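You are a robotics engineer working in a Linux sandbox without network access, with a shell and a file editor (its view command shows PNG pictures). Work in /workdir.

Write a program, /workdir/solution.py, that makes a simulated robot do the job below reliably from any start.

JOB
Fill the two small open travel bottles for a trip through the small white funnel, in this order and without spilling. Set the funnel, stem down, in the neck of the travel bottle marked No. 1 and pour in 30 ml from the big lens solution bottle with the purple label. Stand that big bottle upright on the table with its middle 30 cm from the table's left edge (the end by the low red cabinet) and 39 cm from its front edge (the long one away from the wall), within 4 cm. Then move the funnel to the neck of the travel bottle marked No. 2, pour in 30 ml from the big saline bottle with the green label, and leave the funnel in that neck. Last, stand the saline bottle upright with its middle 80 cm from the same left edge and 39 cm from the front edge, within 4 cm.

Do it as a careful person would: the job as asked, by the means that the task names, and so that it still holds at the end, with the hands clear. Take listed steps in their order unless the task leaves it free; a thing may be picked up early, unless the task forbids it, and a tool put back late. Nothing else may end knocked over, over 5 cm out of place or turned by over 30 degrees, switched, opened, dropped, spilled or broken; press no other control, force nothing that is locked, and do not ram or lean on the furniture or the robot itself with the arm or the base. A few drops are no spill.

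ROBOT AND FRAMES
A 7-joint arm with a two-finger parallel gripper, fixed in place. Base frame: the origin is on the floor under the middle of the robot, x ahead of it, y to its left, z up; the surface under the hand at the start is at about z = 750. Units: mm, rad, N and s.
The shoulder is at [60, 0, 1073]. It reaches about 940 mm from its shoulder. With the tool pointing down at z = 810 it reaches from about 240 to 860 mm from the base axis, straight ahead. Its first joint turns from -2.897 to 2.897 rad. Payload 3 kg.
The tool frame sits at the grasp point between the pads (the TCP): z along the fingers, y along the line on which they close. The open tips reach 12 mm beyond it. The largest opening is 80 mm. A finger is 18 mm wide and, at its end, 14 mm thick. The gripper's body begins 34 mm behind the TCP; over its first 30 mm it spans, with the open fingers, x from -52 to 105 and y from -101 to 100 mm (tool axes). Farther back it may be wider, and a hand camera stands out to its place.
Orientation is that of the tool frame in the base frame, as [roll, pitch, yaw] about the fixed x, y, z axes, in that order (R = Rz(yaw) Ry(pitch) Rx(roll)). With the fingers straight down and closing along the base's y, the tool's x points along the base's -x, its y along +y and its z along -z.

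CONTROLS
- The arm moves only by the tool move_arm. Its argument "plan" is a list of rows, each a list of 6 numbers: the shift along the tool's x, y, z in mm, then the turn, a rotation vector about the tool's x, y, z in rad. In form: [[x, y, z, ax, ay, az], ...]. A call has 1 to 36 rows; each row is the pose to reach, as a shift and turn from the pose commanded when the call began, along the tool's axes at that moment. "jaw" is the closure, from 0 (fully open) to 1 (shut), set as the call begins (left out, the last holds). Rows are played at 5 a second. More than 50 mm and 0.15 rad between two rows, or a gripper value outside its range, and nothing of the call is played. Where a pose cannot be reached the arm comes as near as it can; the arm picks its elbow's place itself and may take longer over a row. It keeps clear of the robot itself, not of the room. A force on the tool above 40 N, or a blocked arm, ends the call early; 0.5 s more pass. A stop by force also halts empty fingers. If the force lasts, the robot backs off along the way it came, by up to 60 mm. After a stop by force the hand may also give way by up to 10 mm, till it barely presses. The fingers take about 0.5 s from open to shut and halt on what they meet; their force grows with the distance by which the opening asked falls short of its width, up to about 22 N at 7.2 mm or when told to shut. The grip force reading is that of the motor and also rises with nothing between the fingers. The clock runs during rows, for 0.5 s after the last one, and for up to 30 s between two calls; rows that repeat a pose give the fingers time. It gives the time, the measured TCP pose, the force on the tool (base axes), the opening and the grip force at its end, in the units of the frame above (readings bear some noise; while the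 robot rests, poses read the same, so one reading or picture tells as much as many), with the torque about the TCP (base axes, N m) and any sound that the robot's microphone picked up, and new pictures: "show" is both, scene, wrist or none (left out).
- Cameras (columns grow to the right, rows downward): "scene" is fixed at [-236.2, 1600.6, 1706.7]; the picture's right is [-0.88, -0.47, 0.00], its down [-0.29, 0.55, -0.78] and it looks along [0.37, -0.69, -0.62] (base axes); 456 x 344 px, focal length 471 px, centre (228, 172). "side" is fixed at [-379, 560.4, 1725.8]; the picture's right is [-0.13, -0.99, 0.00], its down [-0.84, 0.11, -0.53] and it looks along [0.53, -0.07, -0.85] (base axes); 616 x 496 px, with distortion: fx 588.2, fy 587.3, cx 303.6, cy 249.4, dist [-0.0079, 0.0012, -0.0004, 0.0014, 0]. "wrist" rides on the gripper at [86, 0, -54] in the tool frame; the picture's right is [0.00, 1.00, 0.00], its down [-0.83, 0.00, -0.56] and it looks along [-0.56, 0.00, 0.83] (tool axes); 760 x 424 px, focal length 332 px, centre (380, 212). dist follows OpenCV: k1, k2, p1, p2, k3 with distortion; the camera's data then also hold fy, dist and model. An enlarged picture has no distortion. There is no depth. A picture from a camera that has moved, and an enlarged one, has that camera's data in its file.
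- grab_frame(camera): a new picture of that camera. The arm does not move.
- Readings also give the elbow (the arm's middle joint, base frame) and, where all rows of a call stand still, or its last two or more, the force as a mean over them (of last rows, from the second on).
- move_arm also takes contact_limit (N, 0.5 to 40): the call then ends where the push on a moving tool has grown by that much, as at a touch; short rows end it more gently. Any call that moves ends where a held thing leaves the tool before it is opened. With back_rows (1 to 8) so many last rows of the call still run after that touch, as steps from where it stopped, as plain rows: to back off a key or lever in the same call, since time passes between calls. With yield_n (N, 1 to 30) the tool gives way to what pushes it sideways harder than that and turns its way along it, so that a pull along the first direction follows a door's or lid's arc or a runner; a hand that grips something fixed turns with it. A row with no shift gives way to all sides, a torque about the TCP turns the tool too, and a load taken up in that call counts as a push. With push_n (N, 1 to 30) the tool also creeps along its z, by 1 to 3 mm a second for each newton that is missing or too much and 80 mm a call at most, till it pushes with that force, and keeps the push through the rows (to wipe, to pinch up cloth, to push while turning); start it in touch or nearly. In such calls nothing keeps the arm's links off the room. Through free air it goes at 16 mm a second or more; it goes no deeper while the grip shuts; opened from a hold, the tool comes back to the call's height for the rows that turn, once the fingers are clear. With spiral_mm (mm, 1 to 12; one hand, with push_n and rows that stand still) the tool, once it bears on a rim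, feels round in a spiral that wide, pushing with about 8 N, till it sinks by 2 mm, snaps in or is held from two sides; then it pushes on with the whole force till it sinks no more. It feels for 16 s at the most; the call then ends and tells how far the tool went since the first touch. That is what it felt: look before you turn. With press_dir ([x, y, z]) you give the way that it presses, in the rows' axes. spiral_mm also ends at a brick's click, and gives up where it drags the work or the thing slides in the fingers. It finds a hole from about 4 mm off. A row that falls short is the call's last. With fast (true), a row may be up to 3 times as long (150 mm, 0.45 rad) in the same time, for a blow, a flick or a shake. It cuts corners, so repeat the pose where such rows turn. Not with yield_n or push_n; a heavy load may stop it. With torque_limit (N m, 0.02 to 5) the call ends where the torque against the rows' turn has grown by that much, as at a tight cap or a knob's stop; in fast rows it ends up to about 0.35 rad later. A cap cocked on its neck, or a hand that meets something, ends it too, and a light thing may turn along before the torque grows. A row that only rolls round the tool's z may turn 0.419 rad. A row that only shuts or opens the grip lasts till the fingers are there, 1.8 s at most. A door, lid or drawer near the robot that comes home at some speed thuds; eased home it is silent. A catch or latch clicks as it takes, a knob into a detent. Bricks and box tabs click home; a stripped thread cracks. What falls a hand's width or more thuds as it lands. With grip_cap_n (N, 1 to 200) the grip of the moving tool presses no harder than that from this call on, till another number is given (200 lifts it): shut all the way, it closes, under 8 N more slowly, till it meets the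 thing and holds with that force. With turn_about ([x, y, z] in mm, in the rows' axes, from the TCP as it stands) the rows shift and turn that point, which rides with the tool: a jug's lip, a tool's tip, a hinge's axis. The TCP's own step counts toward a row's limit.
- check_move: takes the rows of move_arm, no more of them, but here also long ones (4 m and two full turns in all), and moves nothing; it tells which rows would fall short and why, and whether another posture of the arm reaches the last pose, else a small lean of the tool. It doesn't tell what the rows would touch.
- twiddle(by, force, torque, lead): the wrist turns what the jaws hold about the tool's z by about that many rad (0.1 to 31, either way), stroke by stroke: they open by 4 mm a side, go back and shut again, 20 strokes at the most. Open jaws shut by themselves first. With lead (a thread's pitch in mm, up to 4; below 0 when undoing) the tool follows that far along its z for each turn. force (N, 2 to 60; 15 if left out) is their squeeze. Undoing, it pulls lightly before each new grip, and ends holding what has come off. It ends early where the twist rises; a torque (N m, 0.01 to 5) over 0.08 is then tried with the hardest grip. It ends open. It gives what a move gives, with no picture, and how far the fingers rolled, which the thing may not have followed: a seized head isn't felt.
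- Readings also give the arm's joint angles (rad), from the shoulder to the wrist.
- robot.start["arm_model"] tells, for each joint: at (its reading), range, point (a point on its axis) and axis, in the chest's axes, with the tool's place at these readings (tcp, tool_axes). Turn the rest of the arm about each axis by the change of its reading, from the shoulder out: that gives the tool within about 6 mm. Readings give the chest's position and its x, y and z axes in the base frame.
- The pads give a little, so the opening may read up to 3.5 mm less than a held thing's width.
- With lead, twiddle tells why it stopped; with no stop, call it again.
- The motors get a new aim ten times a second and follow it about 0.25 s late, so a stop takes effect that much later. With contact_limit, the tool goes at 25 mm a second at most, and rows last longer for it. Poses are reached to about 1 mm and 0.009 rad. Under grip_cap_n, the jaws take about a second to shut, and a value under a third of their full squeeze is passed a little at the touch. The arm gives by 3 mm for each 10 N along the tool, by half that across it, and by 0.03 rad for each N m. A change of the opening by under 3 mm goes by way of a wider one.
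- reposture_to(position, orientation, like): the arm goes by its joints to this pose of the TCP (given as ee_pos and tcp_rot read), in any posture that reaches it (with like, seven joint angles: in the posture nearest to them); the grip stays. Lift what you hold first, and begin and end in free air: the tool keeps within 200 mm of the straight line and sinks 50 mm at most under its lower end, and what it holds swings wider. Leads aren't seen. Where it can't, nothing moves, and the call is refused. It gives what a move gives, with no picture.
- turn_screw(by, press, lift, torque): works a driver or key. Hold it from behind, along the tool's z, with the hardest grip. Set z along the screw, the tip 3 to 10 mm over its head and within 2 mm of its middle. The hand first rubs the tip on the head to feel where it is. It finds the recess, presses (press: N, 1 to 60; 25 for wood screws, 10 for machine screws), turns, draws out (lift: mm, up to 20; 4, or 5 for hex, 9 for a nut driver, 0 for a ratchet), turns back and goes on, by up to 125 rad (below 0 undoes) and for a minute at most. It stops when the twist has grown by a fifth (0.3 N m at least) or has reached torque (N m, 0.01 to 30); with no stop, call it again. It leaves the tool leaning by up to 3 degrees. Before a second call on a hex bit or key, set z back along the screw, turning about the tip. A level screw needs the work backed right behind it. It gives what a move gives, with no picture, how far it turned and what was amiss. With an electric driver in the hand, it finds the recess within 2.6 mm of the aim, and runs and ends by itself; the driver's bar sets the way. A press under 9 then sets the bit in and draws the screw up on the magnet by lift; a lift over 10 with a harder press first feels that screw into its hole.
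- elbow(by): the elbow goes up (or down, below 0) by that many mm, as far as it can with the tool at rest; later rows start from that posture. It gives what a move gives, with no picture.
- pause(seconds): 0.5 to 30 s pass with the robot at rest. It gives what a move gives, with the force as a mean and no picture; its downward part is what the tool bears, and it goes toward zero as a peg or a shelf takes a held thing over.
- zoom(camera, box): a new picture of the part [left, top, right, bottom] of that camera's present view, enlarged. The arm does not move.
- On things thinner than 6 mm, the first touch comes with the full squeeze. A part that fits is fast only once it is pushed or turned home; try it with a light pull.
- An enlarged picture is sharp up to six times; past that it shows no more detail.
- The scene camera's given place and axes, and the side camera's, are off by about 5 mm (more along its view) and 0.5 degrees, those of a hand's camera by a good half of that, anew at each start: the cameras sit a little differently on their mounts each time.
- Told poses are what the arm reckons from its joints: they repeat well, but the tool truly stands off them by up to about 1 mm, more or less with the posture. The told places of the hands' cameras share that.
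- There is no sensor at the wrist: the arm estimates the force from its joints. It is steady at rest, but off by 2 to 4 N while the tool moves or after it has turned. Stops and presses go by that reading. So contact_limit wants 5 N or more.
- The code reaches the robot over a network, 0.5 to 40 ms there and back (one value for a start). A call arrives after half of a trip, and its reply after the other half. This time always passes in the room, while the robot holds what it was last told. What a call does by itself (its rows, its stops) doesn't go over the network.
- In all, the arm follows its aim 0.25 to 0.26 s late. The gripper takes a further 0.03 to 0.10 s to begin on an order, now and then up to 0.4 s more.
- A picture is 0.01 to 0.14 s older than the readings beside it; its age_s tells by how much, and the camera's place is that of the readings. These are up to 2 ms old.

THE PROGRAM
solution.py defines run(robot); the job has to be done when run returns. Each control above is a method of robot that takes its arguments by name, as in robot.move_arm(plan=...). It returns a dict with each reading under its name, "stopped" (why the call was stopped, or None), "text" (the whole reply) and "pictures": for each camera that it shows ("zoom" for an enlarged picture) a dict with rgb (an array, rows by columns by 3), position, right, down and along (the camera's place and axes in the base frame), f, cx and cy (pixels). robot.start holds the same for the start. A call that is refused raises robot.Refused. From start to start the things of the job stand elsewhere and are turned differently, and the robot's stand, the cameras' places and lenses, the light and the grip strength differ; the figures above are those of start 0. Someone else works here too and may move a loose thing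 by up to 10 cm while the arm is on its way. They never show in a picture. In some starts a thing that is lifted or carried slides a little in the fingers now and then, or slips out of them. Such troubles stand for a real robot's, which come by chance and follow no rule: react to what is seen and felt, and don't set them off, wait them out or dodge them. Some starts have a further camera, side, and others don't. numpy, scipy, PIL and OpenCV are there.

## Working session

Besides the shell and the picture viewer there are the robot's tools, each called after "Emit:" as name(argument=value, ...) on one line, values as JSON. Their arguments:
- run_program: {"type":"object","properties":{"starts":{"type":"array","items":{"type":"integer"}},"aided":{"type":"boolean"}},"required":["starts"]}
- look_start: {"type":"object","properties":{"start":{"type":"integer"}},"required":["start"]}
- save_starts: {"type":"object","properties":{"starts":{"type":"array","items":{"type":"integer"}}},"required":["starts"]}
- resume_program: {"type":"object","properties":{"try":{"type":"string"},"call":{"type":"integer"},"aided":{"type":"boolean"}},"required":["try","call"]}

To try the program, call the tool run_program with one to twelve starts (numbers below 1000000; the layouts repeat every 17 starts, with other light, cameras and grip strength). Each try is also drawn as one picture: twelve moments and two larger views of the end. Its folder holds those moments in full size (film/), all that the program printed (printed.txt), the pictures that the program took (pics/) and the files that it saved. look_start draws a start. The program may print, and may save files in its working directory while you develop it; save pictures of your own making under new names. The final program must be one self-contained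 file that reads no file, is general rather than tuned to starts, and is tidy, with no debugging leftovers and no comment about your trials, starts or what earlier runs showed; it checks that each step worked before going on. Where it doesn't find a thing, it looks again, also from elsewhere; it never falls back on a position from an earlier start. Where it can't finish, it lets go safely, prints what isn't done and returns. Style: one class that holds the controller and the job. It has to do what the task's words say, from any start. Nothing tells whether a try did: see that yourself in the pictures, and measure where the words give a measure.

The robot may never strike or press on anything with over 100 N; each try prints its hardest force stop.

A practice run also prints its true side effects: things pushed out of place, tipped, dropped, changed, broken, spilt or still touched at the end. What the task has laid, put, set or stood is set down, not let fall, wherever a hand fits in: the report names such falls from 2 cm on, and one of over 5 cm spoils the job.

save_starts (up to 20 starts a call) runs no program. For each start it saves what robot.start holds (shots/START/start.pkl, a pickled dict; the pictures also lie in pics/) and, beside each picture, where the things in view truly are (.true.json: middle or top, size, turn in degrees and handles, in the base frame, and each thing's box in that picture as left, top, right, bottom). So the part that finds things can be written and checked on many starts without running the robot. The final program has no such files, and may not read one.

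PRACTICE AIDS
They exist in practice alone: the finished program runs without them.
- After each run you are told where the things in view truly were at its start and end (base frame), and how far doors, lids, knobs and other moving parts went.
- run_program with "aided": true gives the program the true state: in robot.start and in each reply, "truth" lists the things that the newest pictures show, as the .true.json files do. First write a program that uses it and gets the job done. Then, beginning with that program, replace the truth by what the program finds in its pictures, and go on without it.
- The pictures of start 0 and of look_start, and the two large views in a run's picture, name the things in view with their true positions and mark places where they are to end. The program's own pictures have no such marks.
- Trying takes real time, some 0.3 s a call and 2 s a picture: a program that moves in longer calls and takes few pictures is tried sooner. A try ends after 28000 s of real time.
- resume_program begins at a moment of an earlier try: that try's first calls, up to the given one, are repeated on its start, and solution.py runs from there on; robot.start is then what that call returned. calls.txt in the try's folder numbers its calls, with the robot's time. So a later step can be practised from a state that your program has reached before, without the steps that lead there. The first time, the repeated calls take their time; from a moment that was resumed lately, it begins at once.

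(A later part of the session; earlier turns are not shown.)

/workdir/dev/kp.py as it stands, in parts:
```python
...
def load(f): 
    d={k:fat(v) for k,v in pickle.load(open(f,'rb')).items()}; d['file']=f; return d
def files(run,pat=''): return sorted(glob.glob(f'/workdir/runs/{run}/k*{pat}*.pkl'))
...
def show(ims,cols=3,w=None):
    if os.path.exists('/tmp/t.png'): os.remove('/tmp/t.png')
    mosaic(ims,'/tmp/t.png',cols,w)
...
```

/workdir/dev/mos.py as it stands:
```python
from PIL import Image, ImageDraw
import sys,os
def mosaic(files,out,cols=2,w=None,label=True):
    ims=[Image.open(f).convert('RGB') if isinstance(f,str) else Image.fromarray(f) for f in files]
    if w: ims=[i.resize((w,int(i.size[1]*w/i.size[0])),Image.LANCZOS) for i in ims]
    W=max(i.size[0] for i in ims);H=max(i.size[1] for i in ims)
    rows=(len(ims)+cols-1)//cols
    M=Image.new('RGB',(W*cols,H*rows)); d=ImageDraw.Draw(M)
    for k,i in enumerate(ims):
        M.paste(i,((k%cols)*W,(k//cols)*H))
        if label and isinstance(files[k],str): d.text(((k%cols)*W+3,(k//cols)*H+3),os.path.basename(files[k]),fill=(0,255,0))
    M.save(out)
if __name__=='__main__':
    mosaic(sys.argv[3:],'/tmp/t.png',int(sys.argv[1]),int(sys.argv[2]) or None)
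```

```bash
cd /workdir; sed -n 860,1290p dev/core.py
```

```text
    def seat_height(self, stand):
        return self.IN_CUP if stand == "cup" else self.IN_NECK

    def see_mouth(self, bottle):
        """Measures a travel bottle's mouth and the stem in the fingers, from over it and from both sides."""
        hover, mouths, stems = self.tool, [], []
        self.confirm(bottle, self.close_up(self.places[bottle] + 55 * UP, 55))
        mouth = self.places[bottle] + self.SMALL_HEIGHT * UP
        for side in (-1, 1):
            self.move(self.shifted(hover, 35 * side * hover[:3, 1]), speed=100)
            mouths.append(self.close_up(mouth, 22))
            stems.append(self.see_held())
        self.move(hover, speed=100)
        self.see_held(*stems)
        mouth, quality = self.fit(mouths, "mouth", self.pose(mouth), 2, (X, Y, UP))
        if quality < 0.5:
            raise RuntimeError(f"the mouth of {bottle} is not seen")
        return mouth[:3, 3]

    def funnel_has_slid(self):
        """Tells whether the funnel has slid in the fingers; the finer measure taken before is kept."""
        grip = self.in_hand
        self.see_held()
        seen, self.in_hand = self.in_hand, grip
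        return self.span(seen, grip)[0] > 2.5

    def upright_at(self, tip):
        """The nearest pose of the tool that has the funnel upright with its tip at a point."""
        axes = self.carried()[:3, :3]
        lean = self.turn(self.unit(np.cross(axes[:, 2], UP)), np.arccos(min(1, axes[2, 2])))
        return self.holding(tip, lean @ axes)

    def enter_mouth(self, mouth):
        """Lines the stem up just over the mouth and tries it; tells whether it went in."""
        self.move(self.upright_at(mouth + 12 * UP), speed=60)
        for count in range(5):
            if self.funnel_has_slid():
                return False
            miss = mouth + 3 * UP - self.carried()[:3, 3]
            if count == 4 or (np.linalg.norm(miss[:2]) < 0.5 and abs(miss[2]) < 1.5):
                break
            self.nudge(miss * (1, 1, 0) + max(0, miss[2] + 8) * UP, min(miss[2], -8) * UP)
        for step, depth in ((miss[2] - 7, 2.3), (-4, 5.5), (-8, 13)):
            self.nudge(step * UP)
            if self.carried()[2, 3] > mouth[2] - depth:
                return False
        return True

    def put_funnel(self, bottle):
        self.carry_funnel(bottle)
        hover = self.tool
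        for attempt in range(9):
            probe = 0.6 * np.sqrt(max(0, attempt - 1)) * self.turn(UP, 2.4 * attempt)[:, 0]
            if self.enter_mouth(self.see_mouth(bottle) + probe):
                break
            self.move(self.pose(np.r_[self.tool[:2, 3], hover[2, 3]], self.tool[:3, :3]), speed=50)
        else:
            raise RuntimeError(f"the funnel's stem does not go into {bottle}")
        self.see_held()
        self.confirm(bottle, self.close_up(self.places[bottle] + 45 * UP, 55))
        if np.linalg.norm((self.carried()[:3, 3] - self.places[bottle])[:2]) > 6:
            raise RuntimeError(f"the funnel's stem is beside {bottle}")
        self.release(self.places[bottle] + self.IN_NECK * UP)
        self.move(self.shifted(self.tool, 45 * UP), speed=60)
        self.see_funnel()

    def return_funnel(self):
        """Sets the funnel down in its cup."""
        self.carry_funnel("cup")
        self.move(self.upright_at(self.places["cup"] + (self.IN_CUP + 6) * UP), speed=25, contact_limit=6)
        self.release(self.places["cup"] + self.IN_CUP * UP)
        self.move(self.shifted(self.tool, 60 * UP), speed=60)

    # ---------------------------------------------------------------- the big bottles

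    def holding(self, origin, axes):
        """The tool's pose that puts the thing in the hand at an origin with these axes."""
        return self.pose(origin, axes) @ np.linalg.inv(self.in_hand)

    def side_grip(self, height):
        """A big bottle's pose in level fingers that hold it at a height."""
        return self.pose((-height, 0, self.GRIP_DEPTH), self.facing(0, 0))

    def standing(self, place, heading, height=0.0, back=0.0):
        axes = self.turn(UP, heading)
        return self.holding(place + height * UP - back * axes[..., 0], axes)

    def gauging(self, way):
        """The pose in which the camera sees the levels in both bottles."""
        axes = self.turn(UP, way[..., 0])
        origin = self.rim() - 210 * axes[..., 0] + 190 * way[..., 2:] * axes[..., 1]
        origin[..., 2] = self.table[2, 3] + self.CARRY + 6
        return self.holding(origin, axes @ self.turn(Y, 0.17))

    def pouring(self, way, tilt, short=9.0, above=15.0):
        """The pose with the bottle tilted, its lip short of the funnel's middle and above its rim."""
        heading, swing = way[..., 0], way[..., 1]
        toward = self.turn(UP, heading + swing)[..., 0]
        axes = self.turn(np.cross(UP, toward), tilt) @ self.turn(UP, heading)
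        lip = self.LIP * self.turn(UP, swing)[..., 0] + self.BIG_HEIGHT * UP
        lip = np.einsum("...ij,...j->...i", axes, lip)
        return self.holding(self.rim() - short * toward + above * UP - lip, axes)

    def ready(self, way, tilt):
        """The poses on the way to pouring: upright beside the funnel, and tilted short of the flow."""
        tilted = self.pouring(way, tilt, 13, 25)
        origin = tilted[..., :3, 3].copy()
        origin[..., 2] = self.table[2, 3]
        return self.standing(origin, way[..., 0], self.CARRY), tilted

    def lifted(self, tool):
        """The poses above these at which the bottle clears the small things."""
        bottom = (tool @ self.in_hand)[..., 2:3, 3]
        return self.shifted(tool, (self.table[2, 3] + self.CARRY - bottom) * UP)

    def plan_pours(self, q, starts, bottle, count):
        """Ways to pour (heading, swing of the spout, side to gauge from) that follow on each start."""
        options = np.array(list(product(np.radians(np.arange(0, 360, 15)),
                                        np.radians((-78, -60, -45, 45, 60, 78)), (-1, 1))))
        ahead = starts[:, :2, 2] @ np.array([np.cos(options[:, 0]), np.sin(options[:, 0])])
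        source, option = np.nonzero(ahead > -0.45)
        ways, load = options[option], self.load_balls(bottle, self.in_hand)
        gauge, (upright, tilted) = self.gauging(ways), self.ready(ways, np.radians(66))
        q, cost = self.rehearse(q[source], [starts[source], gauge, upright], load, [bottle])
        for beyond in (0, 280):  # The level shows best with wood behind it.
            spot = self.apply(np.linalg.inv(self.table) @ gauge @ self.in_hand, beyond * X)[:, :2]
            cost += 1.5 * np.clip(1 - np.minimum(spot, self.TABLE - spot).min(1) / 130, 0, 1)
        keep = cost < 100
        source, ways, q, cost, upright, tilted = (a[keep] for a in (source, ways, q, cost, upright, tilted))
        self.best(cost, 1, f"pour from the {bottle}")
        keys = [upright, tilted, self.pouring(ways, np.radians(75)), self.pouring(ways, np.radians(86))]
        cost += 2 * self.rehearse(q, keys, load, [bottle] + self.under_funnel())[1]
        cost += np.abs(np.abs(ways[:, 1]) - np.radians(60))
        order = self.best(cost, count, f"pour from the {bottle}")
        return source[order], ways[order], q[order], upright[order], cost[order]

    def plan_stands(self, q, starts, bottle, goal, refuge):
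        """Ways that follow on each start to stand the bottle at its goal, a little beside it, or at a refuge."""
        spots = np.r_[[goal], goal + 16 * self.turn(UP, np.arange(4) * np.pi / 2)[..., 0], [refuge]]
        source, heading, spot = np.array(list(np.ndindex(len(q), 30, len(spots)))).T
        heading = heading * np.pi / 15
        keep = (starts[source, :2, 2] * np.c_[np.cos(heading), np.sin(heading)]).sum(1) > -0.45
        source, heading, spot = source[keep], heading[keep], spot[keep]
        places = spots[spot]
        down = self.standing(places, heading)
        keys = [starts[source], self.lifted(down), down, self.standing(places, heading, 0, 45),
                self.standing(places, heading, 90, 90)]
        ends, cost = self.rehearse(q[source], keys[:3], self.load_balls(bottle, self.in_hand), [bottle])
        cost += self.rehearse(ends, keys[2:], None, [bottle])[1] + 0.05 * np.abs(ends - q[source]).sum(1)
        return source, places, heading, cost + np.array([0, 0.7, 0.7, 0.7, 0.7, 40])[spot]

    def plan_grasp(self, bottle, goal):
        """The heading and posture for the grasp from which pouring and standing go best."""
        headings, place = np.radians(np.arange(0, 360, 10)), self.places[bottle]
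        q, index = self.postures(self.standing(place, headings, 80, 100))
        headings = headings[index]
        keys = [self.standing(place, headings, *offset) for offset in ((80, 100), (0, 48), (0, 0), (self.CARRY, 0))]
        lifted, cost = self.rehearse(q, keys, None, [bottle])
        cost += 100 * (self.clearance(q) < 10)
        order = self.best(cost, len(cost), f"grasp the {bottle}")
        order = np.concatenate([order[side * q[order, 4] > 0][:12:2] for side in (-1, 1)])
        source, _, ends, poses, pour_cost = self.plan_pours(lifted[order], keys[-1][order], bottle, 200)
        source, first = np.unique(order[source], return_index=True)
        then, _, _, stand_cost = self.plan_stands(ends[first], poses[first], bottle, goal, place)
        total = (cost[source] + pour_cost[first])[then] + stand_cost
        choice = source[then[self.best(total, 1, f"stand the {bottle} at its place")[0]]]
        return headings[choice], q[choice]

    def take_bottle(self, bottle, goal):
        self.in_hand = self.side_grip(self.GRIP_HEIGHT)
        heading, posture = self.plan_grasp(bottle, goal)
        self.travel(self.standing(self.places[bottle], heading, 80, 100), posture)
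        self.confirm(bottle, self.snap())
        for back in (48, 0):
            self.move(self.standing(self.places[bottle], heading, 0, back), speed=70)
            self.confirm(bottle, self.snap())
        self.grip(0)
        if not 60 < self.reply["finger_gap"] < 70:
            raise RuntimeError(f"the fingers missed the {bottle}")
        self.held, self.taken_from = bottle, self.places.pop(bottle)
        self.in_hand = np.linalg.inv(self.tool) @ self.pose(self.taken_from, self.turn(UP, heading))
        self.in_hand[1, 3] = 0
        self.move(self.lifted(self.tool), speed=70)
        self.see_held()

    def choose_stand(self, goal):
        """The place and heading at which to stand the held bottle."""
        _, places, headings, cost = self.plan_stands(self.q[None], self.tool[None], self.held, goal, self.taken_from)
        choice = self.best(cost, 1, f"stand the {self.held} down")[0]
        return places[choice], headings[choice]

    def leave_bottle(self, place, heading):
        self.release(place)
        self.move(self.shifted(self.tool, 3 * UP - 45 * self.tool[:3, 2]), speed=50)
        self.move(self.standing(place, heading, 90, 90), speed=100)

    def stand_bottle(self, goal):
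        bottle, (place, heading) = self.held, self.choose_stand(goal)
        for height in (self.CARRY, 16):
            self.move(self.standing(place, heading, height), speed=110, spin=0.4)
            self.see_held()
        for _ in range(3):
            self.move(self.standing(place, heading, -2), speed=10, contact_limit=6)
            self.see_held()
            if self.carried()[2, 3] < place[2] + 2.5:
                break
        else:
            raise RuntimeError(f"the {bottle} does not come down on the table")
        self.leave_bottle(place, heading)
        self.confirm(bottle, self.snap(), 8)

    def stand_by_feel(self):
        """Stands a bottle that has slid out of sight, maybe down to its neck, on the table close by."""
        self.in_hand = self.side_grip(self.BIG_HEIGHT + 10)
        below = self.apply(np.linalg.inv(self.table), self.tool[:3, 3])[:2]
        place, heading = self.choose_stand(self.on_table(*np.clip(below, 110, (1100, 480))))
        self.move(*(self.standing(place, heading, height) for height in (self.CARRY, 5)), speed=60, spin=0.3)
        for _ in range(6):
            height = self.tool[2, 3]
            self.move(self.standing(place, heading, -90), speed=12, contact_limit=6)
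            if self.tool[2, 3] > height - 2:
                break
        self.leave_bottle(place, heading)

    # ---------------------------------------------------------------- dosing

    def bore(self):
        """Heights along a big bottle, half a mm apart, and its inner radius at each."""
        heights = np.arange(0.25, self.BIG_HEIGHT, 0.5)
        profile = np.array(self.SHAPES["big"][0] + [(134, self.LIP + self.WALL)])
        return heights, np.interp(heights, *profile.T) - self.WALL

    def volume(self, level):
        heights, radii = self.bore()
        return np.interp(level, heights + 0.25, np.cumsum(np.pi * radii ** 2) / 2000)

    def capacity(self, tilt):
        """What a big bottle holds at a tilt without running over."""
        heights, radii = self.bore()
        x = np.clip((self.LIP + (heights - self.BIG_HEIGHT) / np.tan(tilt)[..., None]) / radii, -1, 1)
        return (radii ** 2 * (np.arccos(x) - x * np.sqrt(1 - x ** 2))).sum(-1) / 2000

    def tilt_for(self, volume):
        return brentq(lambda tilt: self.capacity(tilt) - volume, 0.3, 1.9)

    def outflow(self, volume, record, offset):
        """What runs over the lip during a record of times and tilts, by the law of a weir."""
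        left, (times, tilts) = volume, np.array(record).T
        for capacity in self.capacity(np.interp(np.arange(times[0], times[-1], 0.05), times, tilts) + offset):
            left -= 0.05 * min(30, self.WEIR * max(0, left - capacity) ** 2)
        return volume - left

    def level(self, view, pose, bore, levels, sector):
        """The height along a bottle's axis of the liquid's grey surface, and how plain its edge is."""
        angles, axis = np.linspace(-sector, sector, 90)[:, None], pose[:3, 2]
        aside = self.unit(np.cross(axis, pose[:3, 3] - view["position"]))
        ring = np.cos(angles) * np.cross(aside, axis) + np.sin(angles) * aside
        ring -= ring[:, 2:] / axis[2] * axis
        grey = cv2.GaussianBlur(view["smooth"][..., 1] / view["smooth"][..., 0], (0, 0), 0.8)
        middles = pose[:3, 3] + levels[:, None, None] * axis
        inner, outer = (self.lookup(grey, self.project(view, middles + r * ring)) for r in (bore - 0.5, bore + 0.5))
        score = np.nan_to_num(np.tanh((inner - outer) / 0.12)).mean(1)
        weights = np.maximum(0, score - score.max() + 0.1) * (np.abs(levels - levels[score.argmax()]) < 1.5)
        return weights @ levels / weights.sum(), score.max()

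    def gauge(self, way):
        """Goes to the gauging pose; gives the volume in the held bottle and how far the funnel has moved."""
        self.move(self.gauging(way), speed=110, spin=0.4)
        for _ in range(3):
            self.check(self.robot.pause(seconds=1.5))
            view = self.see_held()
            level, quality = self.level(view, self.carried(), self.BIG_BORE, np.arange(55, 115, 0.05), 1.0)
            if quality > 0.45:
                return self.volume(level), self.follow_funnel(view)
        raise RuntimeError(f"the level in the {self.held} is not seen")

    def filling(self, small, given):
        """What a travel bottle holds: the mean of what was given and its own level, where that is plain."""
        area = np.pi * self.SMALL_BORE ** 2 / 1000
        view = self.close_up(self.places[small] + 50 * UP, 62)
        pose, _ = self.fit([view], "small", self.pose(self.places[small]), 3)
        levels = 1 + given / area + np.arange(-4, 4, 0.1)
        level, quality = self.level(view, pose, self.SMALL_BORE, levels, np.pi)
        return (given + (level - 1) * area) / 2 if quality > 0.4 and given > 18 else given

    def tip(self, way, tilt, rows, wait=0):
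        """Waits, then tilts the bottle about its lip; gives the times and tilts that it went through."""
        def lean():
            return np.arccos(self.carried()[2, 2])

        before, shares = lean(), np.r_[np.zeros(wait), np.arange(1, rows + 1) / rows]
        self.play(self.between(self.tool, self.pouring(way, tilt), shares))
        now = self.reply["time_s"]
        return [(now - 0.25 - 0.2 * rows, before), (now - 0.25, lean()), (now, lean())]

    def pour(self, way, volume, amount, offset):
        """Tilts the bottle till about that amount should have run out; gives the times and tilts."""
        brink = self.tilt_for(volume) - offset
        upright, tilted = self.ready(way, brink - 0.14)
        self.move(upright, speed=110)
        try:
            self.move(tilted, speed=60, spin=0.3)
            if self.follow_funnel(self.see_held()) > 8:
                raise RuntimeError("the funnel has moved")
            record = self.tip(way, brink - 0.03, 8)
            excess = min(14, np.sqrt(amount / self.WEIR / 1.6))
            record += self.tip(way, self.tilt_for(volume - excess - amount / 2) - offset, 5)
            now, tilt = record[-1]
            waits = np.r_[0:8, 8:33:4]
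            poured = [self.outflow(volume, record + [(end, tilt), (end + 0.6, tilt - 0.08)], offset)
                      for end in now + 0.35 + 0.2 * waits]
            record += self.tip(way, tilt - 0.08, 3, round(np.interp(amount, poured, waits)))
        finally:
            self.move(self.ready(way, brink - 0.14)[1], speed=12, spin=0.1)
            self.move(self.ready(way, brink - 0.14)[0], speed=60, spin=0.35)
        return record

    def dose(self, small):
        """Pours in ever smaller portions, measuring after each, till the dose is in."""
        way, record, offset = None, None, -self.CLING
        for _ in range(14):
            if way is None:
                way = self.plan_pours(self.q[None], self.tool[None], self.held, 1)[1][0]
            volume, moved = self.gauge(way)
            self.filled[small] = self.filling(small, self.full.setdefault(self.held, volume) - volume)
            if not self.lacks(small):
                return
            if record:
                offset = self.learn(offset, before, record, before - volume)
            if abs(self.in_hand[0, 3] + self.GRIP_HEIGHT) > 14 or self.in_hand[0, 2] < 0.99:
                raise RuntimeError(f"the {self.held} has slid too far in the fingers")
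            if moved > 8:
                way = record = None
                continue
            before, record = volume, self.pour(way, volume, 0.55 * (self.DOSE - self.filled[small]) + 0.7, offset)
        raise RuntimeError(f"the dose does not get into {small}")

    def learn(self, offset, volume, record, poured):
        """Moves the offset of the tilt toward the one that explains what a pour gave."""
        trials = offset + np.linspace(-0.015, 0.015, 16)
        gives = [self.outflow(volume, record, trial) for trial in trials]
        return (offset + np.interp(max(poured, 0.05), gives, trials)) / 2

    # ---------------------------------------------------------------- the job

    def lacks(self, small):
        return self.filled[small] < self.DOSE - self.DOSE_SLACK

    def astray(self, big, spot):
        return big not in self.places or np.linalg.norm(self.places[big] - self.on_table(*spot)) > self.PLACE_SLACK

    def undone(self):
        left = []
        for big, small, spot in self.ORDERS:
            if self.lacks(small):
                left.append(f"{small} has {self.filled[small]:.0f} of its {self.DOSE:.0f} ml")
            if self.astray(big, spot):
                left.append(f"the {big} is not at its place")
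        if small not in self.under_funnel():
            left.append(f"the funnel is not in {small}")
        return left

    def serve(self, big, small, spot):
        """Does what is left of one order."""
        if (self.lacks(small) or small == self.ORDERS[-1][1]) and small not in self.under_funnel():
            if self.held is None:
                self.take_funnel()
            self.put_funnel(small)
        if self.held is None and (self.lacks(small) or self.astray(big, spot)):
            self.take_bottle(big, self.on_table(*spot))
            if self.lacks(small):
                self.dose(small)
            self.stand_bottle(self.on_table(*spot))

    def recover(self):
        """Sets down a bottle or a badly held funnel, opens empty fingers and raises the hand over all things."""
        self.note(self.robot.pause(seconds=1.0))
        if self.reply["finger_gap"] < 4:
            self.held = None
        try:
            if self.held:
                self.see_held()
        except RuntimeError:
            (self.return_funnel if self.held == "funnel" else self.stand_by_feel)()
        for big, _, spot in self.ORDERS:
            if self.held == big:
                self.stand_bottle(self.on_table(*spot))
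        if self.held is None:
            self.grip(80)
        rise = self.BIG_HEIGHT + 40 - self.lowest(self.q[None])[0]
        if rise > 0:
            self.move(self.shifted(self.tool, rise * UP), speed=70)

    def work(self):
        for _ in range(self.ROUNDS):
            try:
                if self.table is not None:
                    self.recover()
                self.survey()
                if not self.undone():
                    return
                for order in self.ORDERS:
                    self.serve(*order)
                    if self.lacks(order[1]):
                        break
            except Exception as trouble:
                self.setback(trouble)
        self.give_up()

    def give_up(self):
        """Sets down what the hand holds and tells what is not done."""
        for _ in range(3):
            try:
                self.recover()
                if self.held:
                    self.return_funnel()
                break
            except Exception as trouble:
                self.setback(trouble)
        print("Not done:", "; ".join(self.undone() or ["the last look at the table"]))

    def setback(self, trouble):
        self.setbacks += 1
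        print("Setback:", trouble)


def run(robot):
    BottleFiller(robot).work()
```

```bash
cd /workdir; cat dev/dbg.py dev/kp.py dev/ed.py dev/flow.py dev/rep.sh dev/res.sh dev/mk.sh
```

```text
import time, pickle, traceback
np.set_printoptions(precision=1, suppress=True, linewidth=200)
STATE=('table','mount','places','held','in_hand','edges_seen','full','filled','taken_from')
class Spy:
    def __init__(s, robot):
        s._r=robot; s.start=robot.start; s.Refused=robot.Refused; s.truth={}; s.n=0; s.t=0; s.log=open('log.txt','w'); s.last=[]; s.eat(robot.start,'start')
    def say(s,*a):
        print(f'[{s.n} {s.t:.0f}s]',*a,file=s.log); s.log.flush()
    def eat(s,r,name):
        s.t=r.get('time_s',s.t)
        if r.get('stopped'): s.say('STOP',name,r['stopped'],r.get('force'),r.get('finger_gap'))
        if 'pictures' in r and r['pictures'] and r.get('truth'):
            s.last=r['truth']
            for t in r['truth']:
                if 'centre' not in t or 'cap' in t['name'] or 'lid' in t['name']: continue
                k=t['name']+(str(t.get('yaw')) if 0 else '')
                L=s.truth.setdefault(k,[]); c=np.array(t['centre'])
                if not any(np.linalg.norm(c-o)<3 for o in L):
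                    L.append(c)
                    if s.n>0 and not s.carrying(k): s.say('  truth',k,c,'yaw',t.get('yaw'),'tilt',t.get('tilt'))
    owner=None
    def carrying(s,k): return s.owner is not None and s.owner.held is not None and k.endswith(s.owner.held)
    def near(s,name,p):
        L=[t for t in s.last if 'centre' in t and t['name'].startswith(name)]
        return min(L,key=lambda t:np.linalg.norm((t['centre']-p)[:2])) if L else None
    def __getattr__(s,name):
        f=getattr(s._r,name)
        def g(**k):
            try: r=f(**k)
            except s.Refused as e: s.say('REFUSED',name,e,str(k)[:300]); raise
            s.n+=1; s.eat(r,name); return r
        return g
class Dbg(BottleFiller):
    NAMES={'big':('lens sol','saline'),'small':'travel','funnel':'small funnel','near funnel':'small funnel','mouth':'travel'}; HALF={'near funnel':28,'mouth':-39.5,'big':78.5,'small':40,'funnel':28}
    count=0
    def keep(s,tag,**d):
        s.count+=1
        d.update(truth=s.robot.last,tool=s.tool,table=s.table,places=dict(s.places),in_hand=s.in_hand,held=s.held,n=s.robot.n)
        def slim(v):
            if isinstance(v,dict) and 'rgb' in v: return {k:(cv2.imencode('.png',x)[1] if k=='rgb' else x) for k,x in v.items() if k not in('smooth','blue','wood')}
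            return [slim(x) for x in v] if isinstance(v,list) else v
        pickle.dump({k:slim(v) for k,v in d.items()},open(f'k{s.count:03d}_{tag}.pkl','wb'))
    def fit(s,views,kind,pose,reach,*a,**k):
        out,q=super().fit(views,kind,pose,reach,*a,**k)
        if s.quiet is not None: s.quiet.append(q); return out,q
        c=s.apply(out,s.HALF[kind]*UP); t=s.robot.near(s.NAMES[kind],c)
        s.robot.say('fit',kind,len(views),'q %.2f'%q,'moved',out[:3,3]-pose[:3,3],'tilt %.1f'%np.degrees(np.arccos(min(1,out[2,2]))),'| err',None if t is None else c-t['centre'],t and t.get('tilt'))
        if len(views)==1: s.keep('fit_'+kind.split()[-1],view=views[0],before=pose,after=out,q=q)
        return out,q
    quiet=None
    def see_held(s,*e):
        h=s.in_hand; s.quiet=Q=[]
        try: v=super().see_held(*e)
        finally: s.quiet=None
        kind=s.KINDS[s.held]; out=s.carried(); c=s.apply(out,s.HALF[kind]*UP); t=s.robot.near(s.NAMES[kind],c); H=s.in_hand
        s.robot.say('held',kind,'q',' '.join('%.0f'%(100*q) for q in Q),'grip',H[:3,3],'swing %.1f'%np.degrees(H[2 if kind=='big' else 0,2]),'d %.1f'%s.span(h,H)[0],'tilt %.1f'%np.degrees(np.arccos(min(1,out[2,2]))),'| err',None if t is None else c-t['centre'],t and t.get('tilt'))
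        s.keep('fit_'+kind,view=v,before=s.tool@h,after=out,q=max(Q)); return v
    def calibrate(s,views):
        v=super().calibrate(views); s.robot.say('mount',s.mount[:3],np.degrees(s.mount[3:])*10,'z %.1f'%s.table[2,3]); s.keep('over',views=v); return v
    def fit_edges(s,views):
        ok=super().fit_edges(views); tb=[t for t in s.robot.start.get('truth',[]) if t['name']=='table']
        if tb:
            T=s.pose(tb[0]['top'],s.turn(UP,np.radians(tb[0]['yaw'])))@s.pose((-470,-450,0))
            s.robot.say('edges',ok,[s.apply(np.linalg.inv(T),s.on_table(u,390))-(u,390,0) for u in(300,800)])
        return ok
    def purple_over_green(s,v,p):
        r=super().purple_over_green(v,p); r and s.robot.say('purple %.3f'%r,p); return r
    def one_over_two(s,v,p):
        r=super().one_over_two(v,p); s.robot.say('digit %.2f'%r,p); return r
    def reposture(s,q,splits=3):
        q0=s.q; super().reposture(q,splits)
        if np.abs(s.q-q).max()>.1: s.robot.say('reposture',splits,'dq %.2f'%np.abs(s.q-q).max(),q0,q,s.q)
    def best(s,cost,count,what):
        s.robot.say('best',what,len(cost),'feasible',(cost<100).sum(),'min %.2f'%cost.min()); return super().best(cost,count,what)
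    def note(s,reply):
        super().note(reply)
        if s.table is not None:
            with open('state.txt','a') as f: print(s.robot.n,repr({k:(v.tolist() if isinstance(v,np.ndarray) else {a:np.asarray(c).tolist() for a,c in v.items()} if isinstance(v,dict) else v) for k,v in vars(s).items() if k in STATE}),file=f)
    def restore(s,d):
        for k,v in d.items(): setattr(s,k,np.array(v) if isinstance(v,list) else {a:np.array(c) for a,c in v.items()} if isinstance(v,dict) else v)
        return s
    def level(s,*a):
        r=super().level(*a); s.robot.say('level %.2f q %.2f'%r,'-> %.1f'%(s.volume(r[0]) if a[2]>20 else (r[0]-1)*.835)); s.keep('level',view=a[0],pose=a[1],bore=a[2],r=r); return r
    def pour(s,way,volume,amount,offset):
        s.robot.say('pour',np.degrees(way[:2]),way[2],'vol %.1f amount %.1f offset %.2f'%(volume,amount,np.degrees(offset)))
        r=super().pour(way,volume,amount,offset); s.keep('pour',record=r,volume=volume,way=way); s.robot.say('  rec',' '.join('%.1f:%.1f'%(t-r[0][0],np.degrees(a)) for t,a in r[3:8]),'model %.1f'%s.outflow(volume,r,offset)); return r
    def enter_mouth(s,m):
        r=super().enter_mouth(m); s.robot.say('ENTER',r,(s.tool@s.in_hand)[:3,3]-m); return r
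    def setback(s,t):
        s.robot.say('SETBACK',traceback.format_exc(limit=-3)); super().setback(t)
    def find_things(s,views):
        if s.places: s.keep('over',views=views)
        r=super().find_things(views); s.robot.say('FOUND',r,{k[:4]+k[-1]:s.apply(np.linalg.inv(s.table),v).round().tolist() for k,v in s.places.items()}); return r
    def filling(s,small,given):
        r=super().filling(small,given); s.robot.say('FILL %.1f given %.1f'%(r,given)); return r
    def grip(s,gap,force=200):
        super().grip(gap,force); s.robot.say('grip',gap,s.reply['finger_gap'],s.reply['grasp_force'],'at',s.tool[:3,3],s.reply['force'])
def run(robot):
    spy=Spy(robot); t=time.process_time()
    s=spy.owner=Dbg(spy)
    try: s.work(); print('filled',np.array(list(s.filled.values())))
    except Exception: spy.say(traceback.format_exc()); print(traceback.format_exc().splitlines()[-1])
    spy.say('end cpu %.0f'%(time.process_time()-t))
import pickle,glob,cv2,numpy as np,sys,os
from core import *
from mos import mosaic
np.set_printoptions(precision=2,suppress=True,linewidth=200)
class R:
    def grab_frame(s,camera): return s.start
_r=R(); _r.start=pickle.load(open('/workdir/shots/0/start.pkl','rb')); B=BottleFiller(_r)
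def fat(v):
    if isinstance(v,dict) and 'rgb' in v: return B.develop(dict(v,rgb=cv2.imdecode(v['rgb'],1)))
    return [fat(x) for x in v] if isinstance(v,list) else v
def load(f): 
    d={k:fat(v) for k,v in pickle.load(open(f,'rb')).items()}; d['file']=f; return d
def files(run,pat=''): return sorted(glob.glob(f'/workdir/runs/{run}/k*{pat}*.pkl'))
def draw(v,kind,pose,im=None,col=(0,255,0)):
    im=(v['rgb'] if im is None else im).copy()
    for p in B.project(v,B.outline(v,kind,pose)[0][::2]): cv2.circle(im,(int((p[0]-.5)*16),int((p[1]-.5)*16)),14,col,-1,cv2.LINE_AA,4)
    return im
def dots(v,P,im=None,col=(0,255,0)):
    im=(v['rgb'] if im is None else im).copy()
    for p in B.project(v,P).reshape(-1,2):
        if np.isfinite(p).all(): cv2.circle(im,(int((p[0]-.5)*16),int((p[1]-.5)*16)),14,col,-1,cv2.LINE_AA,4)
    return im
def show(ims,cols=3,w=None):
    if os.path.exists('/tmp/t.png'): os.remove('/tmp/t.png')
    mosaic(ims,'/tmp/t.png',cols,w)
def unroll(view,pose,radius,low,high,dl=.1,amax=70,da=1,key='smooth'):
    levels, angles = np.arange(high,low,-dl), np.radians(np.arange(-amax,amax+.01,da)); axis = pose[:3, 2]
    aside = B.unit(np.cross(axis, pose[:3, 3] - view["position"]))
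    ring = radius * (np.cos(angles)[:, None] * np.cross(aside, axis) + np.sin(angles)[:, None] * aside)
    points = pose[:3, 3] + ring + (levels[:, None, None] - ring[:, 2:] / axis[2]) * axis
    return np.nan_to_num(B.lookup(view[key], B.project(view, points)))
import re
def sub(name,new,f='/workdir/dev/core.py'):
    """replace method `name` (with its decorator) by new text"""
    s=open(f).read()
    m=re.search(r'(    @staticmethod\n)?    def '+name+r'\(.*?(?=\n    @staticmethod|\n    def |\n    # ---|\n\ndef run)',s,re.S)
    assert m,name
    open(f,'w').write(s[:m.start()]+new.strip('\n')+('\n' if new.strip() else '')+s[m.end()+(0 if new.strip() else 1):])
def rep(a,b,f='/workdir/dev/core.py'):
    s=open(f).read(); assert s.count(a)==1,(s.count(a),a); open(f,'w').write(s.replace(a,b))
from kp import *
import re
def data(runs):
    D=[]
    for run in runs:
        L=[]
        for f in files(run):
            if 'pour' in f: d=pickle.load(open(f,'rb')); L.append(['p',d])
            elif 'level' in f:
                d=pickle.load(open(f,'rb'))
                if d['bore']>20: L.append(['l',B.volume(d['r'][0])])
        for i,e in enumerate(L):
            if e[0]=='p' and i+1<len(L) and L[i+1][0]=='l': D.append(dict(run=run,held=e[1]['held'],rec=np.array(e[1]['record']),v0=L[i-1][1],v1=L[i+1][1]))
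    return D
TH=np.radians(np.arange(50,100,.1)); CAP=B.capacity(TH)
def sim(d,k,p,off):
    t,a=d['rec'].T; left=d['v0']
    for c in np.interp(np.interp(np.arange(t[0],t[-1],.05),t,a)+np.radians(off),TH,CAP):
        left-=min(max(0,left-c),.05*k*max(0,left-c)**p)
    return d['v0']-left
#!/bin/bash
# short report of a run's logs
cd /workdir/runs; for d in $(ls -d $1_start* | sort -t t -k3 -n); do
echo "== $d $(tail -1 $d/log.txt) enter $(grep ENTER $d/log.txt | awk '{printf substr($4,1,1)}') fills $(grep FILL $d/log.txt | awk '{printf $4" "}') slides $(grep ' held ' $d/log.txt | sed 's/.* d \([0-9.]*\) .*/\1/' | awk '$1>3{printf $1" "}')"
grep -B0 -E "^[A-Za-z.]*(Error|Refused)" $d/log.txt | cut -c1-140 | uniq -c; done
#!/bin/bash
# res.sh RUN CALL script : builds solution.py with the state of that call as S
cd /workdir; cat dev/core.py dev/dbg.py > solution.py
echo "S=$(awk -v n=$2 '$1<=n{l=$0} END{sub(/^[0-9]+ /,"",l); print l}' runs/$1/state.txt | sed 's/np.float64//g')" >> solution.py; cat dev/$3 >> solution.py
#!/bin/bash
cd /workdir
if [ -n "$1" ]; then cat dev/core.py dev/dbg.py ${2:+dev/$2} > solution.py; else cp dev/core.py solution.py; fi
python -c "import ast;ast.parse(open('solution.py').read())"
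```

```bash
cd /workdir/runs; for s in 37 44 43; do echo == $s; grep -E "pour|rec |FILL|held big" 022_start$s/log.txt | grep -v best | sed 's/q [0-9 ]* grip/grip/' | cut -c1-170 | tail -45; done
```

```text
== 37
[71 112s] FILL 0.0 given 0.0
[71 112s] pour [ 15. -60.] 1.0 vol 290.2 amount 17.2 offset -1.20
[74 124s] held big grip [-101.7   -0.6   11.6] swing -3.8 d 8.4 tilt 69.2 | err [-0.2 -0.4 -0.4] 69
[79 144s]   rec 2.1:77.4 3.1:80.7 3.3:80.7 10.1:80.7 10.7:76.3 model 14.5
[82 150s] held big grip [-101.7   -0.6   12.1] swing -4.1 d 0.5 tilt 9.2 | err [-1.  -0.6 -0.6] 9
[83 150s] FILL 10.0 given 10.0
[83 150s] pour [ 15. -60.] 1.0 vol 280.2 amount 11.7 offset -1.39
[86 161s] held big grip [-101.7   -0.7   11.9] swing -4.0 d 0.3 tilt 72.1 | err [-0.9 -0.2  0.1] 72
[91 179s]   rec 2.2:78.2 3.2:81.6 3.4:81.6 7.5:81.6 8.1:77.0 model 11.7
[94 185s] held big grip [-101.1   -0.4   16. ] swing -6.4 d 4.1 tilt 7.1 | err [-0.2  0.  -0.5] 7
[95 185s] FILL 9.5 given 9.5
[95 185s] pour [ 15. -60.] 1.0 vol 280.7 amount 12.0 offset -1.82
[98 197s] held big grip [-100.9   -0.7   15.8] swing -6.3 d 0.3 tilt 72.4 | err [-0.5 -0.6  0.1] 72
[103 212s]   rec 2.1:78.7 3.1:82.3 3.3:82.3 5.5:82.3 6.1:77.7 model 12.0
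[106 218s] held big grip [-101.    -0.5   16.1] swing -6.4 d 0.4 tilt 9.2 | err [-1.  -0.1 -0.1] 9
[107 218s] FILL 22.5 given 22.5
[107 218s] pour [ 15. -60.] 1.0 vol 267.7 amount 4.8 offset -1.78
[110 230s] held big grip [-100.9   -0.7   16.4] swing -6.6 d 0.4 tilt 73.1 | err [-0.6  0.2 -0.1] 73
[115 247s]   rec 2.2:79.7 3.2:82.3 3.4:82.3 6.4:82.3 7.0:78.2 model 4.9
[118 252s] held big grip [-101.    -0.5   16.2] swing -6.5 d 0.4 tilt 9.9 | err [-0.9 -0.7 -0.6] 10
[119 252s] FILL 30.7 given 30.7
[121 257s] held big grip [-101.4   -0.3   14.5] swing -5.4 d 1.7 tilt 1.2 | err [ 0.2 -0.2 -0.8] 2
[123 260s] held big grip [-101.2   -1.1   14.7] swing -5.5 d 0.8 tilt 0.5 | err [-0.1  0.   0. ] 0
[125 264s] held big grip [-101.6   -0.6   12.7] swing -4.5 d 2.1 tilt 0.6 | err [-0.1  0.  -0.9] 0
[195 359s] held big grip [-90.2  -1.5   6.7] swing 0.5 d 2.9 tilt 1.0 | err [-3.   0.6 -1.6] 0
[198 366s] held big grip [-88.6  -0.4   2.9] swing 0.9 d 4.2 tilt 10.1 | err [ 0.2 -0.5 -0.7] 9
[199 366s] FILL 0.0 given 0.0
[199 366s] pour [120.  60.] -1.0 vol 347.6 amount 17.2 offset -1.20
[202 377s] held big grip [-88.6  -0.6   3.2] swing 0.7 d 0.3 tilt 65.4 | err [ 0.2 -0.1 -0.1] 65
[207 393s]   rec 2.1:71.9 3.1:76.6 3.4:76.6 6.7:76.6 7.3:71.9 model 17.2
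[210 399s] held big grip [-88.6  -0.6   3. ] swing 0.9 d 0.2 tilt 9.7 | err [-0.9 -0.2 -0.6] 9
[211 399s] FILL 19.0 given 19.0
[211 399s] pour [120.  60.] -1.0 vol 328.6 amount 6.8 offset -1.12
[214 410s] held big grip [-88.6  -0.8   3.9] swing 0.3 d 0.9 tilt 67.3 | err [ 0.3 -0.2  0.1] 67
[219 425s]   rec 2.1:74.0 3.1:77.4 3.4:77.4 4.9:77.4 5.5:72.5 model 6.8
[222 431s] held big grip [-91.   -0.5   4.7] swing -0.2 d 2.5 tilt 9.5 | err [-0.4 -0.3 -0.2] 9
[223 431s] FILL 26.7 given 26.7
[223 431s] pour [120.  60.] -1.0 vol 320.9 amount 2.5 offset -1.06
[226 442s] held big grip [-92.6  -0.9  12.9] swing -4.7 d 8.4 tilt 66.2 | err [ 0.2 -0.3 -0.5] 67
[231 457s]   rec 2.1:74.7 3.1:77.2 3.4:77.2 5.5:77.2 6.1:72.7 model 2.5
[234 463s] held big grip [-102.2   -0.6   11.9] swing -2.5 d 9.7 tilt 11.8 | err [-0.4 -0.2 -0.8] 11
[235 463s] FILL 35.0 given 34.5
[237 466s] held big grip [-102.1   -0.4   11.4] swing -2.2 d 0.5 tilt 0.4 | err [-0.4 -0.7 -0.3] 0
[239 468s] held big grip [-102.5   -0.4    7.2] swing 0.3 d 4.2 tilt 2.9 | err [-0.5 -0.5 -0.9] 2
[241 472s] held big grip [-102.5   -0.4    7.2] swing 0.3 d 0.0 tilt 0.1 | err [-0.6 -0.6 -0.5] 1
== 44
[114 223s] FILL 22.8 given 22.9
[114 223s] pour [ 15. -60.] 1.0 vol 266.9 amount 4.7 offset -1.73
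[117 234s] held big grip [-87.  -0.   4.] swing 0.4 d 0.4 tilt 73.0 | err [ 0.5 -0.1 -0.4] 73
[122 248s]   rec 2.1:79.7 3.1:83.1 3.3:83.1 3.6:83.1 4.2:78.6 model 4.6
[125 254s] held big grip [-87.1  -0.3   4.2] swing 0.2 d 0.4 tilt 9.7 | err [0.4 0.3 0.4] 9
[126 254s] FILL 26.5 given 26.5
[126 254s] pour [ 15. -60.] 1.0 vol 263.2 amount 2.6 offset -1.81
[129 265s] held big grip [-87.   -0.1   4.5] swing 0.1 d 0.4 tilt 73.5 | err [ 0.4 -0.4 -0.8] 74
[134 279s]   rec 2.1:80.1 3.1:82.9 3.4:82.9 3.6:82.9 4.2:78.3 model 2.2
[137 285s] held big grip [-87.1  -0.3   4. ] swing 0.3 d 0.6 tilt 9.7 | err [-0.  -0.4  0.3] 9
[138 285s] FILL 29.0 given 28.9
[138 285s] pour [ 15. -60.] 1.0 vol 260.8 amount 1.2 offset -1.79
[141 296s] held big grip [-87.    0.1   4.2] swing 0.3 d 0.4 tilt 73.2 | err [ 0.5 -0.5 -0.2] 73
[146 317s]   rec 2.1:80.8 3.1:82.2 3.4:82.2 10.1:82.2 10.7:77.9 model 0.8
[149 322s] held big grip [-87.1  -0.4   4.4] swing 0.1 d 0.6 tilt 9.6 | err [ 0.1  0.5 -0. ] 9
[150 322s] FILL 31.0 given 31.2
[152 327s] held big grip [-87.2  -0.2   4.9] swing -0.2 d 0.5 tilt 0.4 | err [-0.2  0.3  0.1] 0
[154 330s] held big grip [-87.   -0.1   3.7] swing 0.5 d 1.1 tilt 0.4 | err [-0.  -0.3  0.2] 0
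[156 334s] held big grip [-87.   -0.    3.3] swing 0.8 d 0.5 tilt 0.5 | err [-0.1 -0.5  0.3] 0
[214 416s] held big grip [-88.2   1.6   6.8] swing 0.2 d 2.0 tilt 0.9 | err [-2.   1.9 -0.6] 0
[217 423s] held big grip [-87.1   0.2   4.2] swing 0.4 d 3.2 tilt 9.8 | err [0.2 0.9 0.5] 9
[218 423s] FILL 0.0 given 0.0
[218 423s] pour [120.  60.] -1.0 vol 348.2 amount 17.2 offset -1.20
[221 434s] held big grip [-87.1  -0.1   3.8] swing 0.6 d 0.5 tilt 65.4 | err [-0.3  0.5  0.9] 65
[226 453s]   rec 2.1:71.8 3.1:76.3 3.4:76.3 9.1:76.3 9.7:71.7 model 17.3
[229 458s] held big grip [-87.    0.    3.9] swing 0.6 d 0.2 tilt 9.4 | err [0.2 0.9 0.1] 9
[230 458s] FILL 16.9 given 16.9
[230 458s] pour [120.  60.] -1.0 vol 331.3 amount 7.9 offset -1.22
[233 469s] held big grip [-87.1  -0.    3.5] swing 0.8 d 0.4 tilt 67.5 | err [0.  0.6 1. ] 67
[238 484s]   rec 2.1:73.9 3.1:77.3 3.4:77.3 5.1:77.3 5.7:72.8 model 7.9
[241 490s] held big grip [-87.    0.    3.9] swing 0.6 d 0.4 tilt 9.4 | err [1.  1.  0.7] 9
[242 490s] FILL 21.1 given 21.2
[242 490s] pour [120.  60.] -1.0 vol 327.0 amount 5.6 offset -1.47
[245 501s] held big grip [-87.1   0.2   3.5] swing 0.8 d 0.4 tilt 68.0 | err [-0.6  0.2  0. ] 67
[250 515s]   rec 2.1:74.6 3.1:77.8 3.4:77.8 4.4:77.8 5.0:73.1 model 5.3
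[253 521s] held big grip [-87.   -0.    3.8] swing 0.6 d 0.4 tilt 9.3 | err [0.9 0.9 1. ] 9
[254 521s] FILL 24.5 given 24.4
[254 521s] pour [120.  60.] -1.0 vol 323.8 amount 3.7 offset -1.66
[257 532s] held big grip [-87.1  -0.5   5.1] swing -0.2 d 1.4 tilt 67.7 | err [-0.7  1.   0.2] 68
[262 547s]   rec 2.2:75.1 3.2:77.8 3.5:77.8 5.5:77.8 6.1:73.5 model 3.7
[265 553s] held big grip [-87.    0.1   4.2] swing 0.4 d 1.1 tilt 10.0 | err [0.6 0.8 0.5] 9
[266 553s] FILL 34.7 given 34.9
[268 555s] held big grip [-87.   -0.2   3.1] swing 1.0 d 1.2 tilt 1.1 | err [0.7 0.8 1.1] 1
[270 558s] held big grip [-87.   -0.    3.9] swing 0.6 d 0.8 tilt 0.6 | err [0.2 0.5 1. ] 1
[272 562s] held big grip [-86.9   0.1   4.1] swing 0.4 d 0.3 tilt 0.5 | err [0.6 0.9 0.7] 1
== 43
[151 295s] FILL 28.2 given 28.2
[151 295s] pour [ 30. -60.] 1.0 vol 260.3 amount 1.7 offset -1.18
[154 307s] held big grip [-90.7   0.7   6. ] swing 0.3 d 1.0 tilt 73.1 | err [-0.9 -0.7 -1.2] 73
[159 322s]   rec 2.1:79.8 3.1:82.0 3.4:82.0 4.8:82.0 5.4:77.6 model 1.6
[162 327s] held big grip [-90.6   0.5   5.8] swing 0.4 d 0.3 tilt 9.9 | err [-1.4 -0.6 -1. ] 9
[163 327s] FILL 28.8 given 28.8
[163 327s] pour [ 30. -60.] 1.0 vol 259.7 amount 1.3 offset -1.31
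[166 338s] held big grip [-95.7   0.7   6.2] swing 0.9 d 5.1 tilt 73.2 | err [-1.1 -0.7 -0.4] 73
[171 354s]   rec 2.1:79.9 3.1:82.1 3.4:82.1 5.0:82.1 5.6:77.7 model 1.4
[174 359s] held big grip [-95.7   0.5   7. ] swing 0.5 d 0.8 tilt 9.1 | err [-1.5 -0.5 -1. ] 9
[175 359s] FILL 28.6 given 28.6
[175 359s] pour [ 30. -60.] 1.0 vol 259.9 amount 1.5 offset -1.54
[178 371s] held big grip [-95.8   0.7  12.2] swing -2.4 d 5.2 tilt 71.9 | err [-1.4 -0.3 -1.6] 72
[183 386s]   rec 2.1:80.3 3.1:82.3 3.4:82.3 5.1:82.3 5.7:77.9 model 1.5
[186 392s] held big grip [-95.8   0.5  12.4] swing -2.5 d 0.3 tilt 9.6 | err [-0.9 -1.  -0.8] 9
[187 392s] FILL 32.9 given 32.9
[189 396s] held big grip [-95.7   0.4  12.9] swing -2.8 d 0.5 tilt 0.4 | err [-1.1 -0.6 -1. ] 0
[191 399s] held big grip [-95.8   0.2  12.8] swing -2.7 d 0.2 tilt 0.5 | err [-1.4 -0.3 -0.7] 1
[193 403s] held big grip [-95.9   0.2  13.1] swing -2.9 d 0.3 tilt 0.3 | err [-1.6 -0.1 -1.8] 0
[248 484s] held big grip [-87.9  -0.1   3.2] swing 0.6 d 0.9 tilt 0.3 | err [0.  0.3 0.1] 0
[251 489s] held big grip [-87.9   0.    3.2] swing 0.6 d 0.2 tilt 9.7 | err [ 0.1  0.9 -0. ] 9
[252 489s] FILL 0.0 given 0.0
[252 489s] pour [105.  60.] -1.0 vol 348.1 amount 17.2 offset -1.20
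[255 500s] held big grip [-88.   -0.3   9.1] swing -3.4 d 6.0 tilt 63.6 | err [-0.9  0.7 -0.7] 63
[260 520s]   rec 2.1:71.9 3.1:76.1 3.4:76.1 10.1:76.1 10.7:71.7 model 15.8
[263 526s] held big grip [-88.   -0.2  10.5] swing -4.0 d 1.4 tilt 8.9 | err [ 0.1  1.  -0.2] 9
[264 526s] FILL 14.9 given 14.9
[264 526s] pour [105.  60.] -1.0 vol 333.1 amount 9.0 offset -1.25
[267 537s] held big grip [-88.   -0.6   9.6] swing -3.6 d 1.0 tilt 67.2 | err [-0.6  0.8 -0.2] 67
[272 553s]   rec 2.1:73.7 3.1:77.1 3.4:77.1 6.4:77.1 7.0:72.9 model 8.9
[275 559s] held big grip [-88.1   0.1   9.8] swing -3.5 d 0.6 tilt 9.8 | err [-0.7  0.6 -0.8] 9
[276 559s] FILL 24.0 given 23.8
[276 559s] pour [105.  60.] -1.0 vol 324.3 amount 4.0 offset -1.25
[279 570s] held big grip [-88.1  -0.5   9.8] swing -3.6 d 0.5 tilt 68.0 | err [-0.6  0.1 -0.4] 68
[284 584s]   rec 2.1:74.5 3.1:77.8 3.4:77.8 3.8:77.8 4.4:73.1 model 3.7
[287 589s] held big grip [-88.1   0.2   9.7] swing -3.5 d 0.6 tilt 9.7 | err [ 0.2  1.2 -0.6] 9
[288 589s] FILL 27.8 given 27.6
[288 589s] pour [105.  60.] -1.0 vol 320.4 amount 1.9 offset -1.24
[291 600s] held big grip [-88.1  -0.2  10.2] swing -3.8 d 0.6 tilt 68.0 | err [-1.   0.2 -0.4] 68
[296 615s]   rec 2.1:74.9 3.1:77.4 3.4:77.4 4.9:77.4 5.5:72.9 model 1.9
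[299 621s] held big grip [-88.1   0.2  10. ] swing -3.6 d 0.5 tilt 10.0 | err [-0.4  0.9 -0.9] 10
[300 621s] FILL 29.3 given 29.2
[302 623s] held big grip [-88.1   0.5   8.7] swing -2.9 d 1.4 tilt 1.0 | err [-0.   0.4 -0.9] 0
[304 626s] held big grip [-88.    0.2   9.8] swing -3.5 d 1.1 tilt 0.6 | err [-0.5  0.7 -0.8] 1
[306 630s] held big grip [-88.    0.2   9.8] swing -3.5 d 0.0 tilt 0.5 | err [-0.2  0.2 -0.6] 1
```

```bash
cd /workdir; dev/py <<'E'
from kp import *
ims=[]
for run in ('022_start44','022_start37','022_start39'):
    L=[]
    for f in files(run,'fit_big'):
        d=pickle.load(open(f,'rb'))
        if d['held'] and d['after'][2,2]<.6: L.append(f)
    for f in (L[2],L[-1]): ims.append(load(f)['view']['rgb'])
show(ims,2)
E
```

```text
(no output)
```

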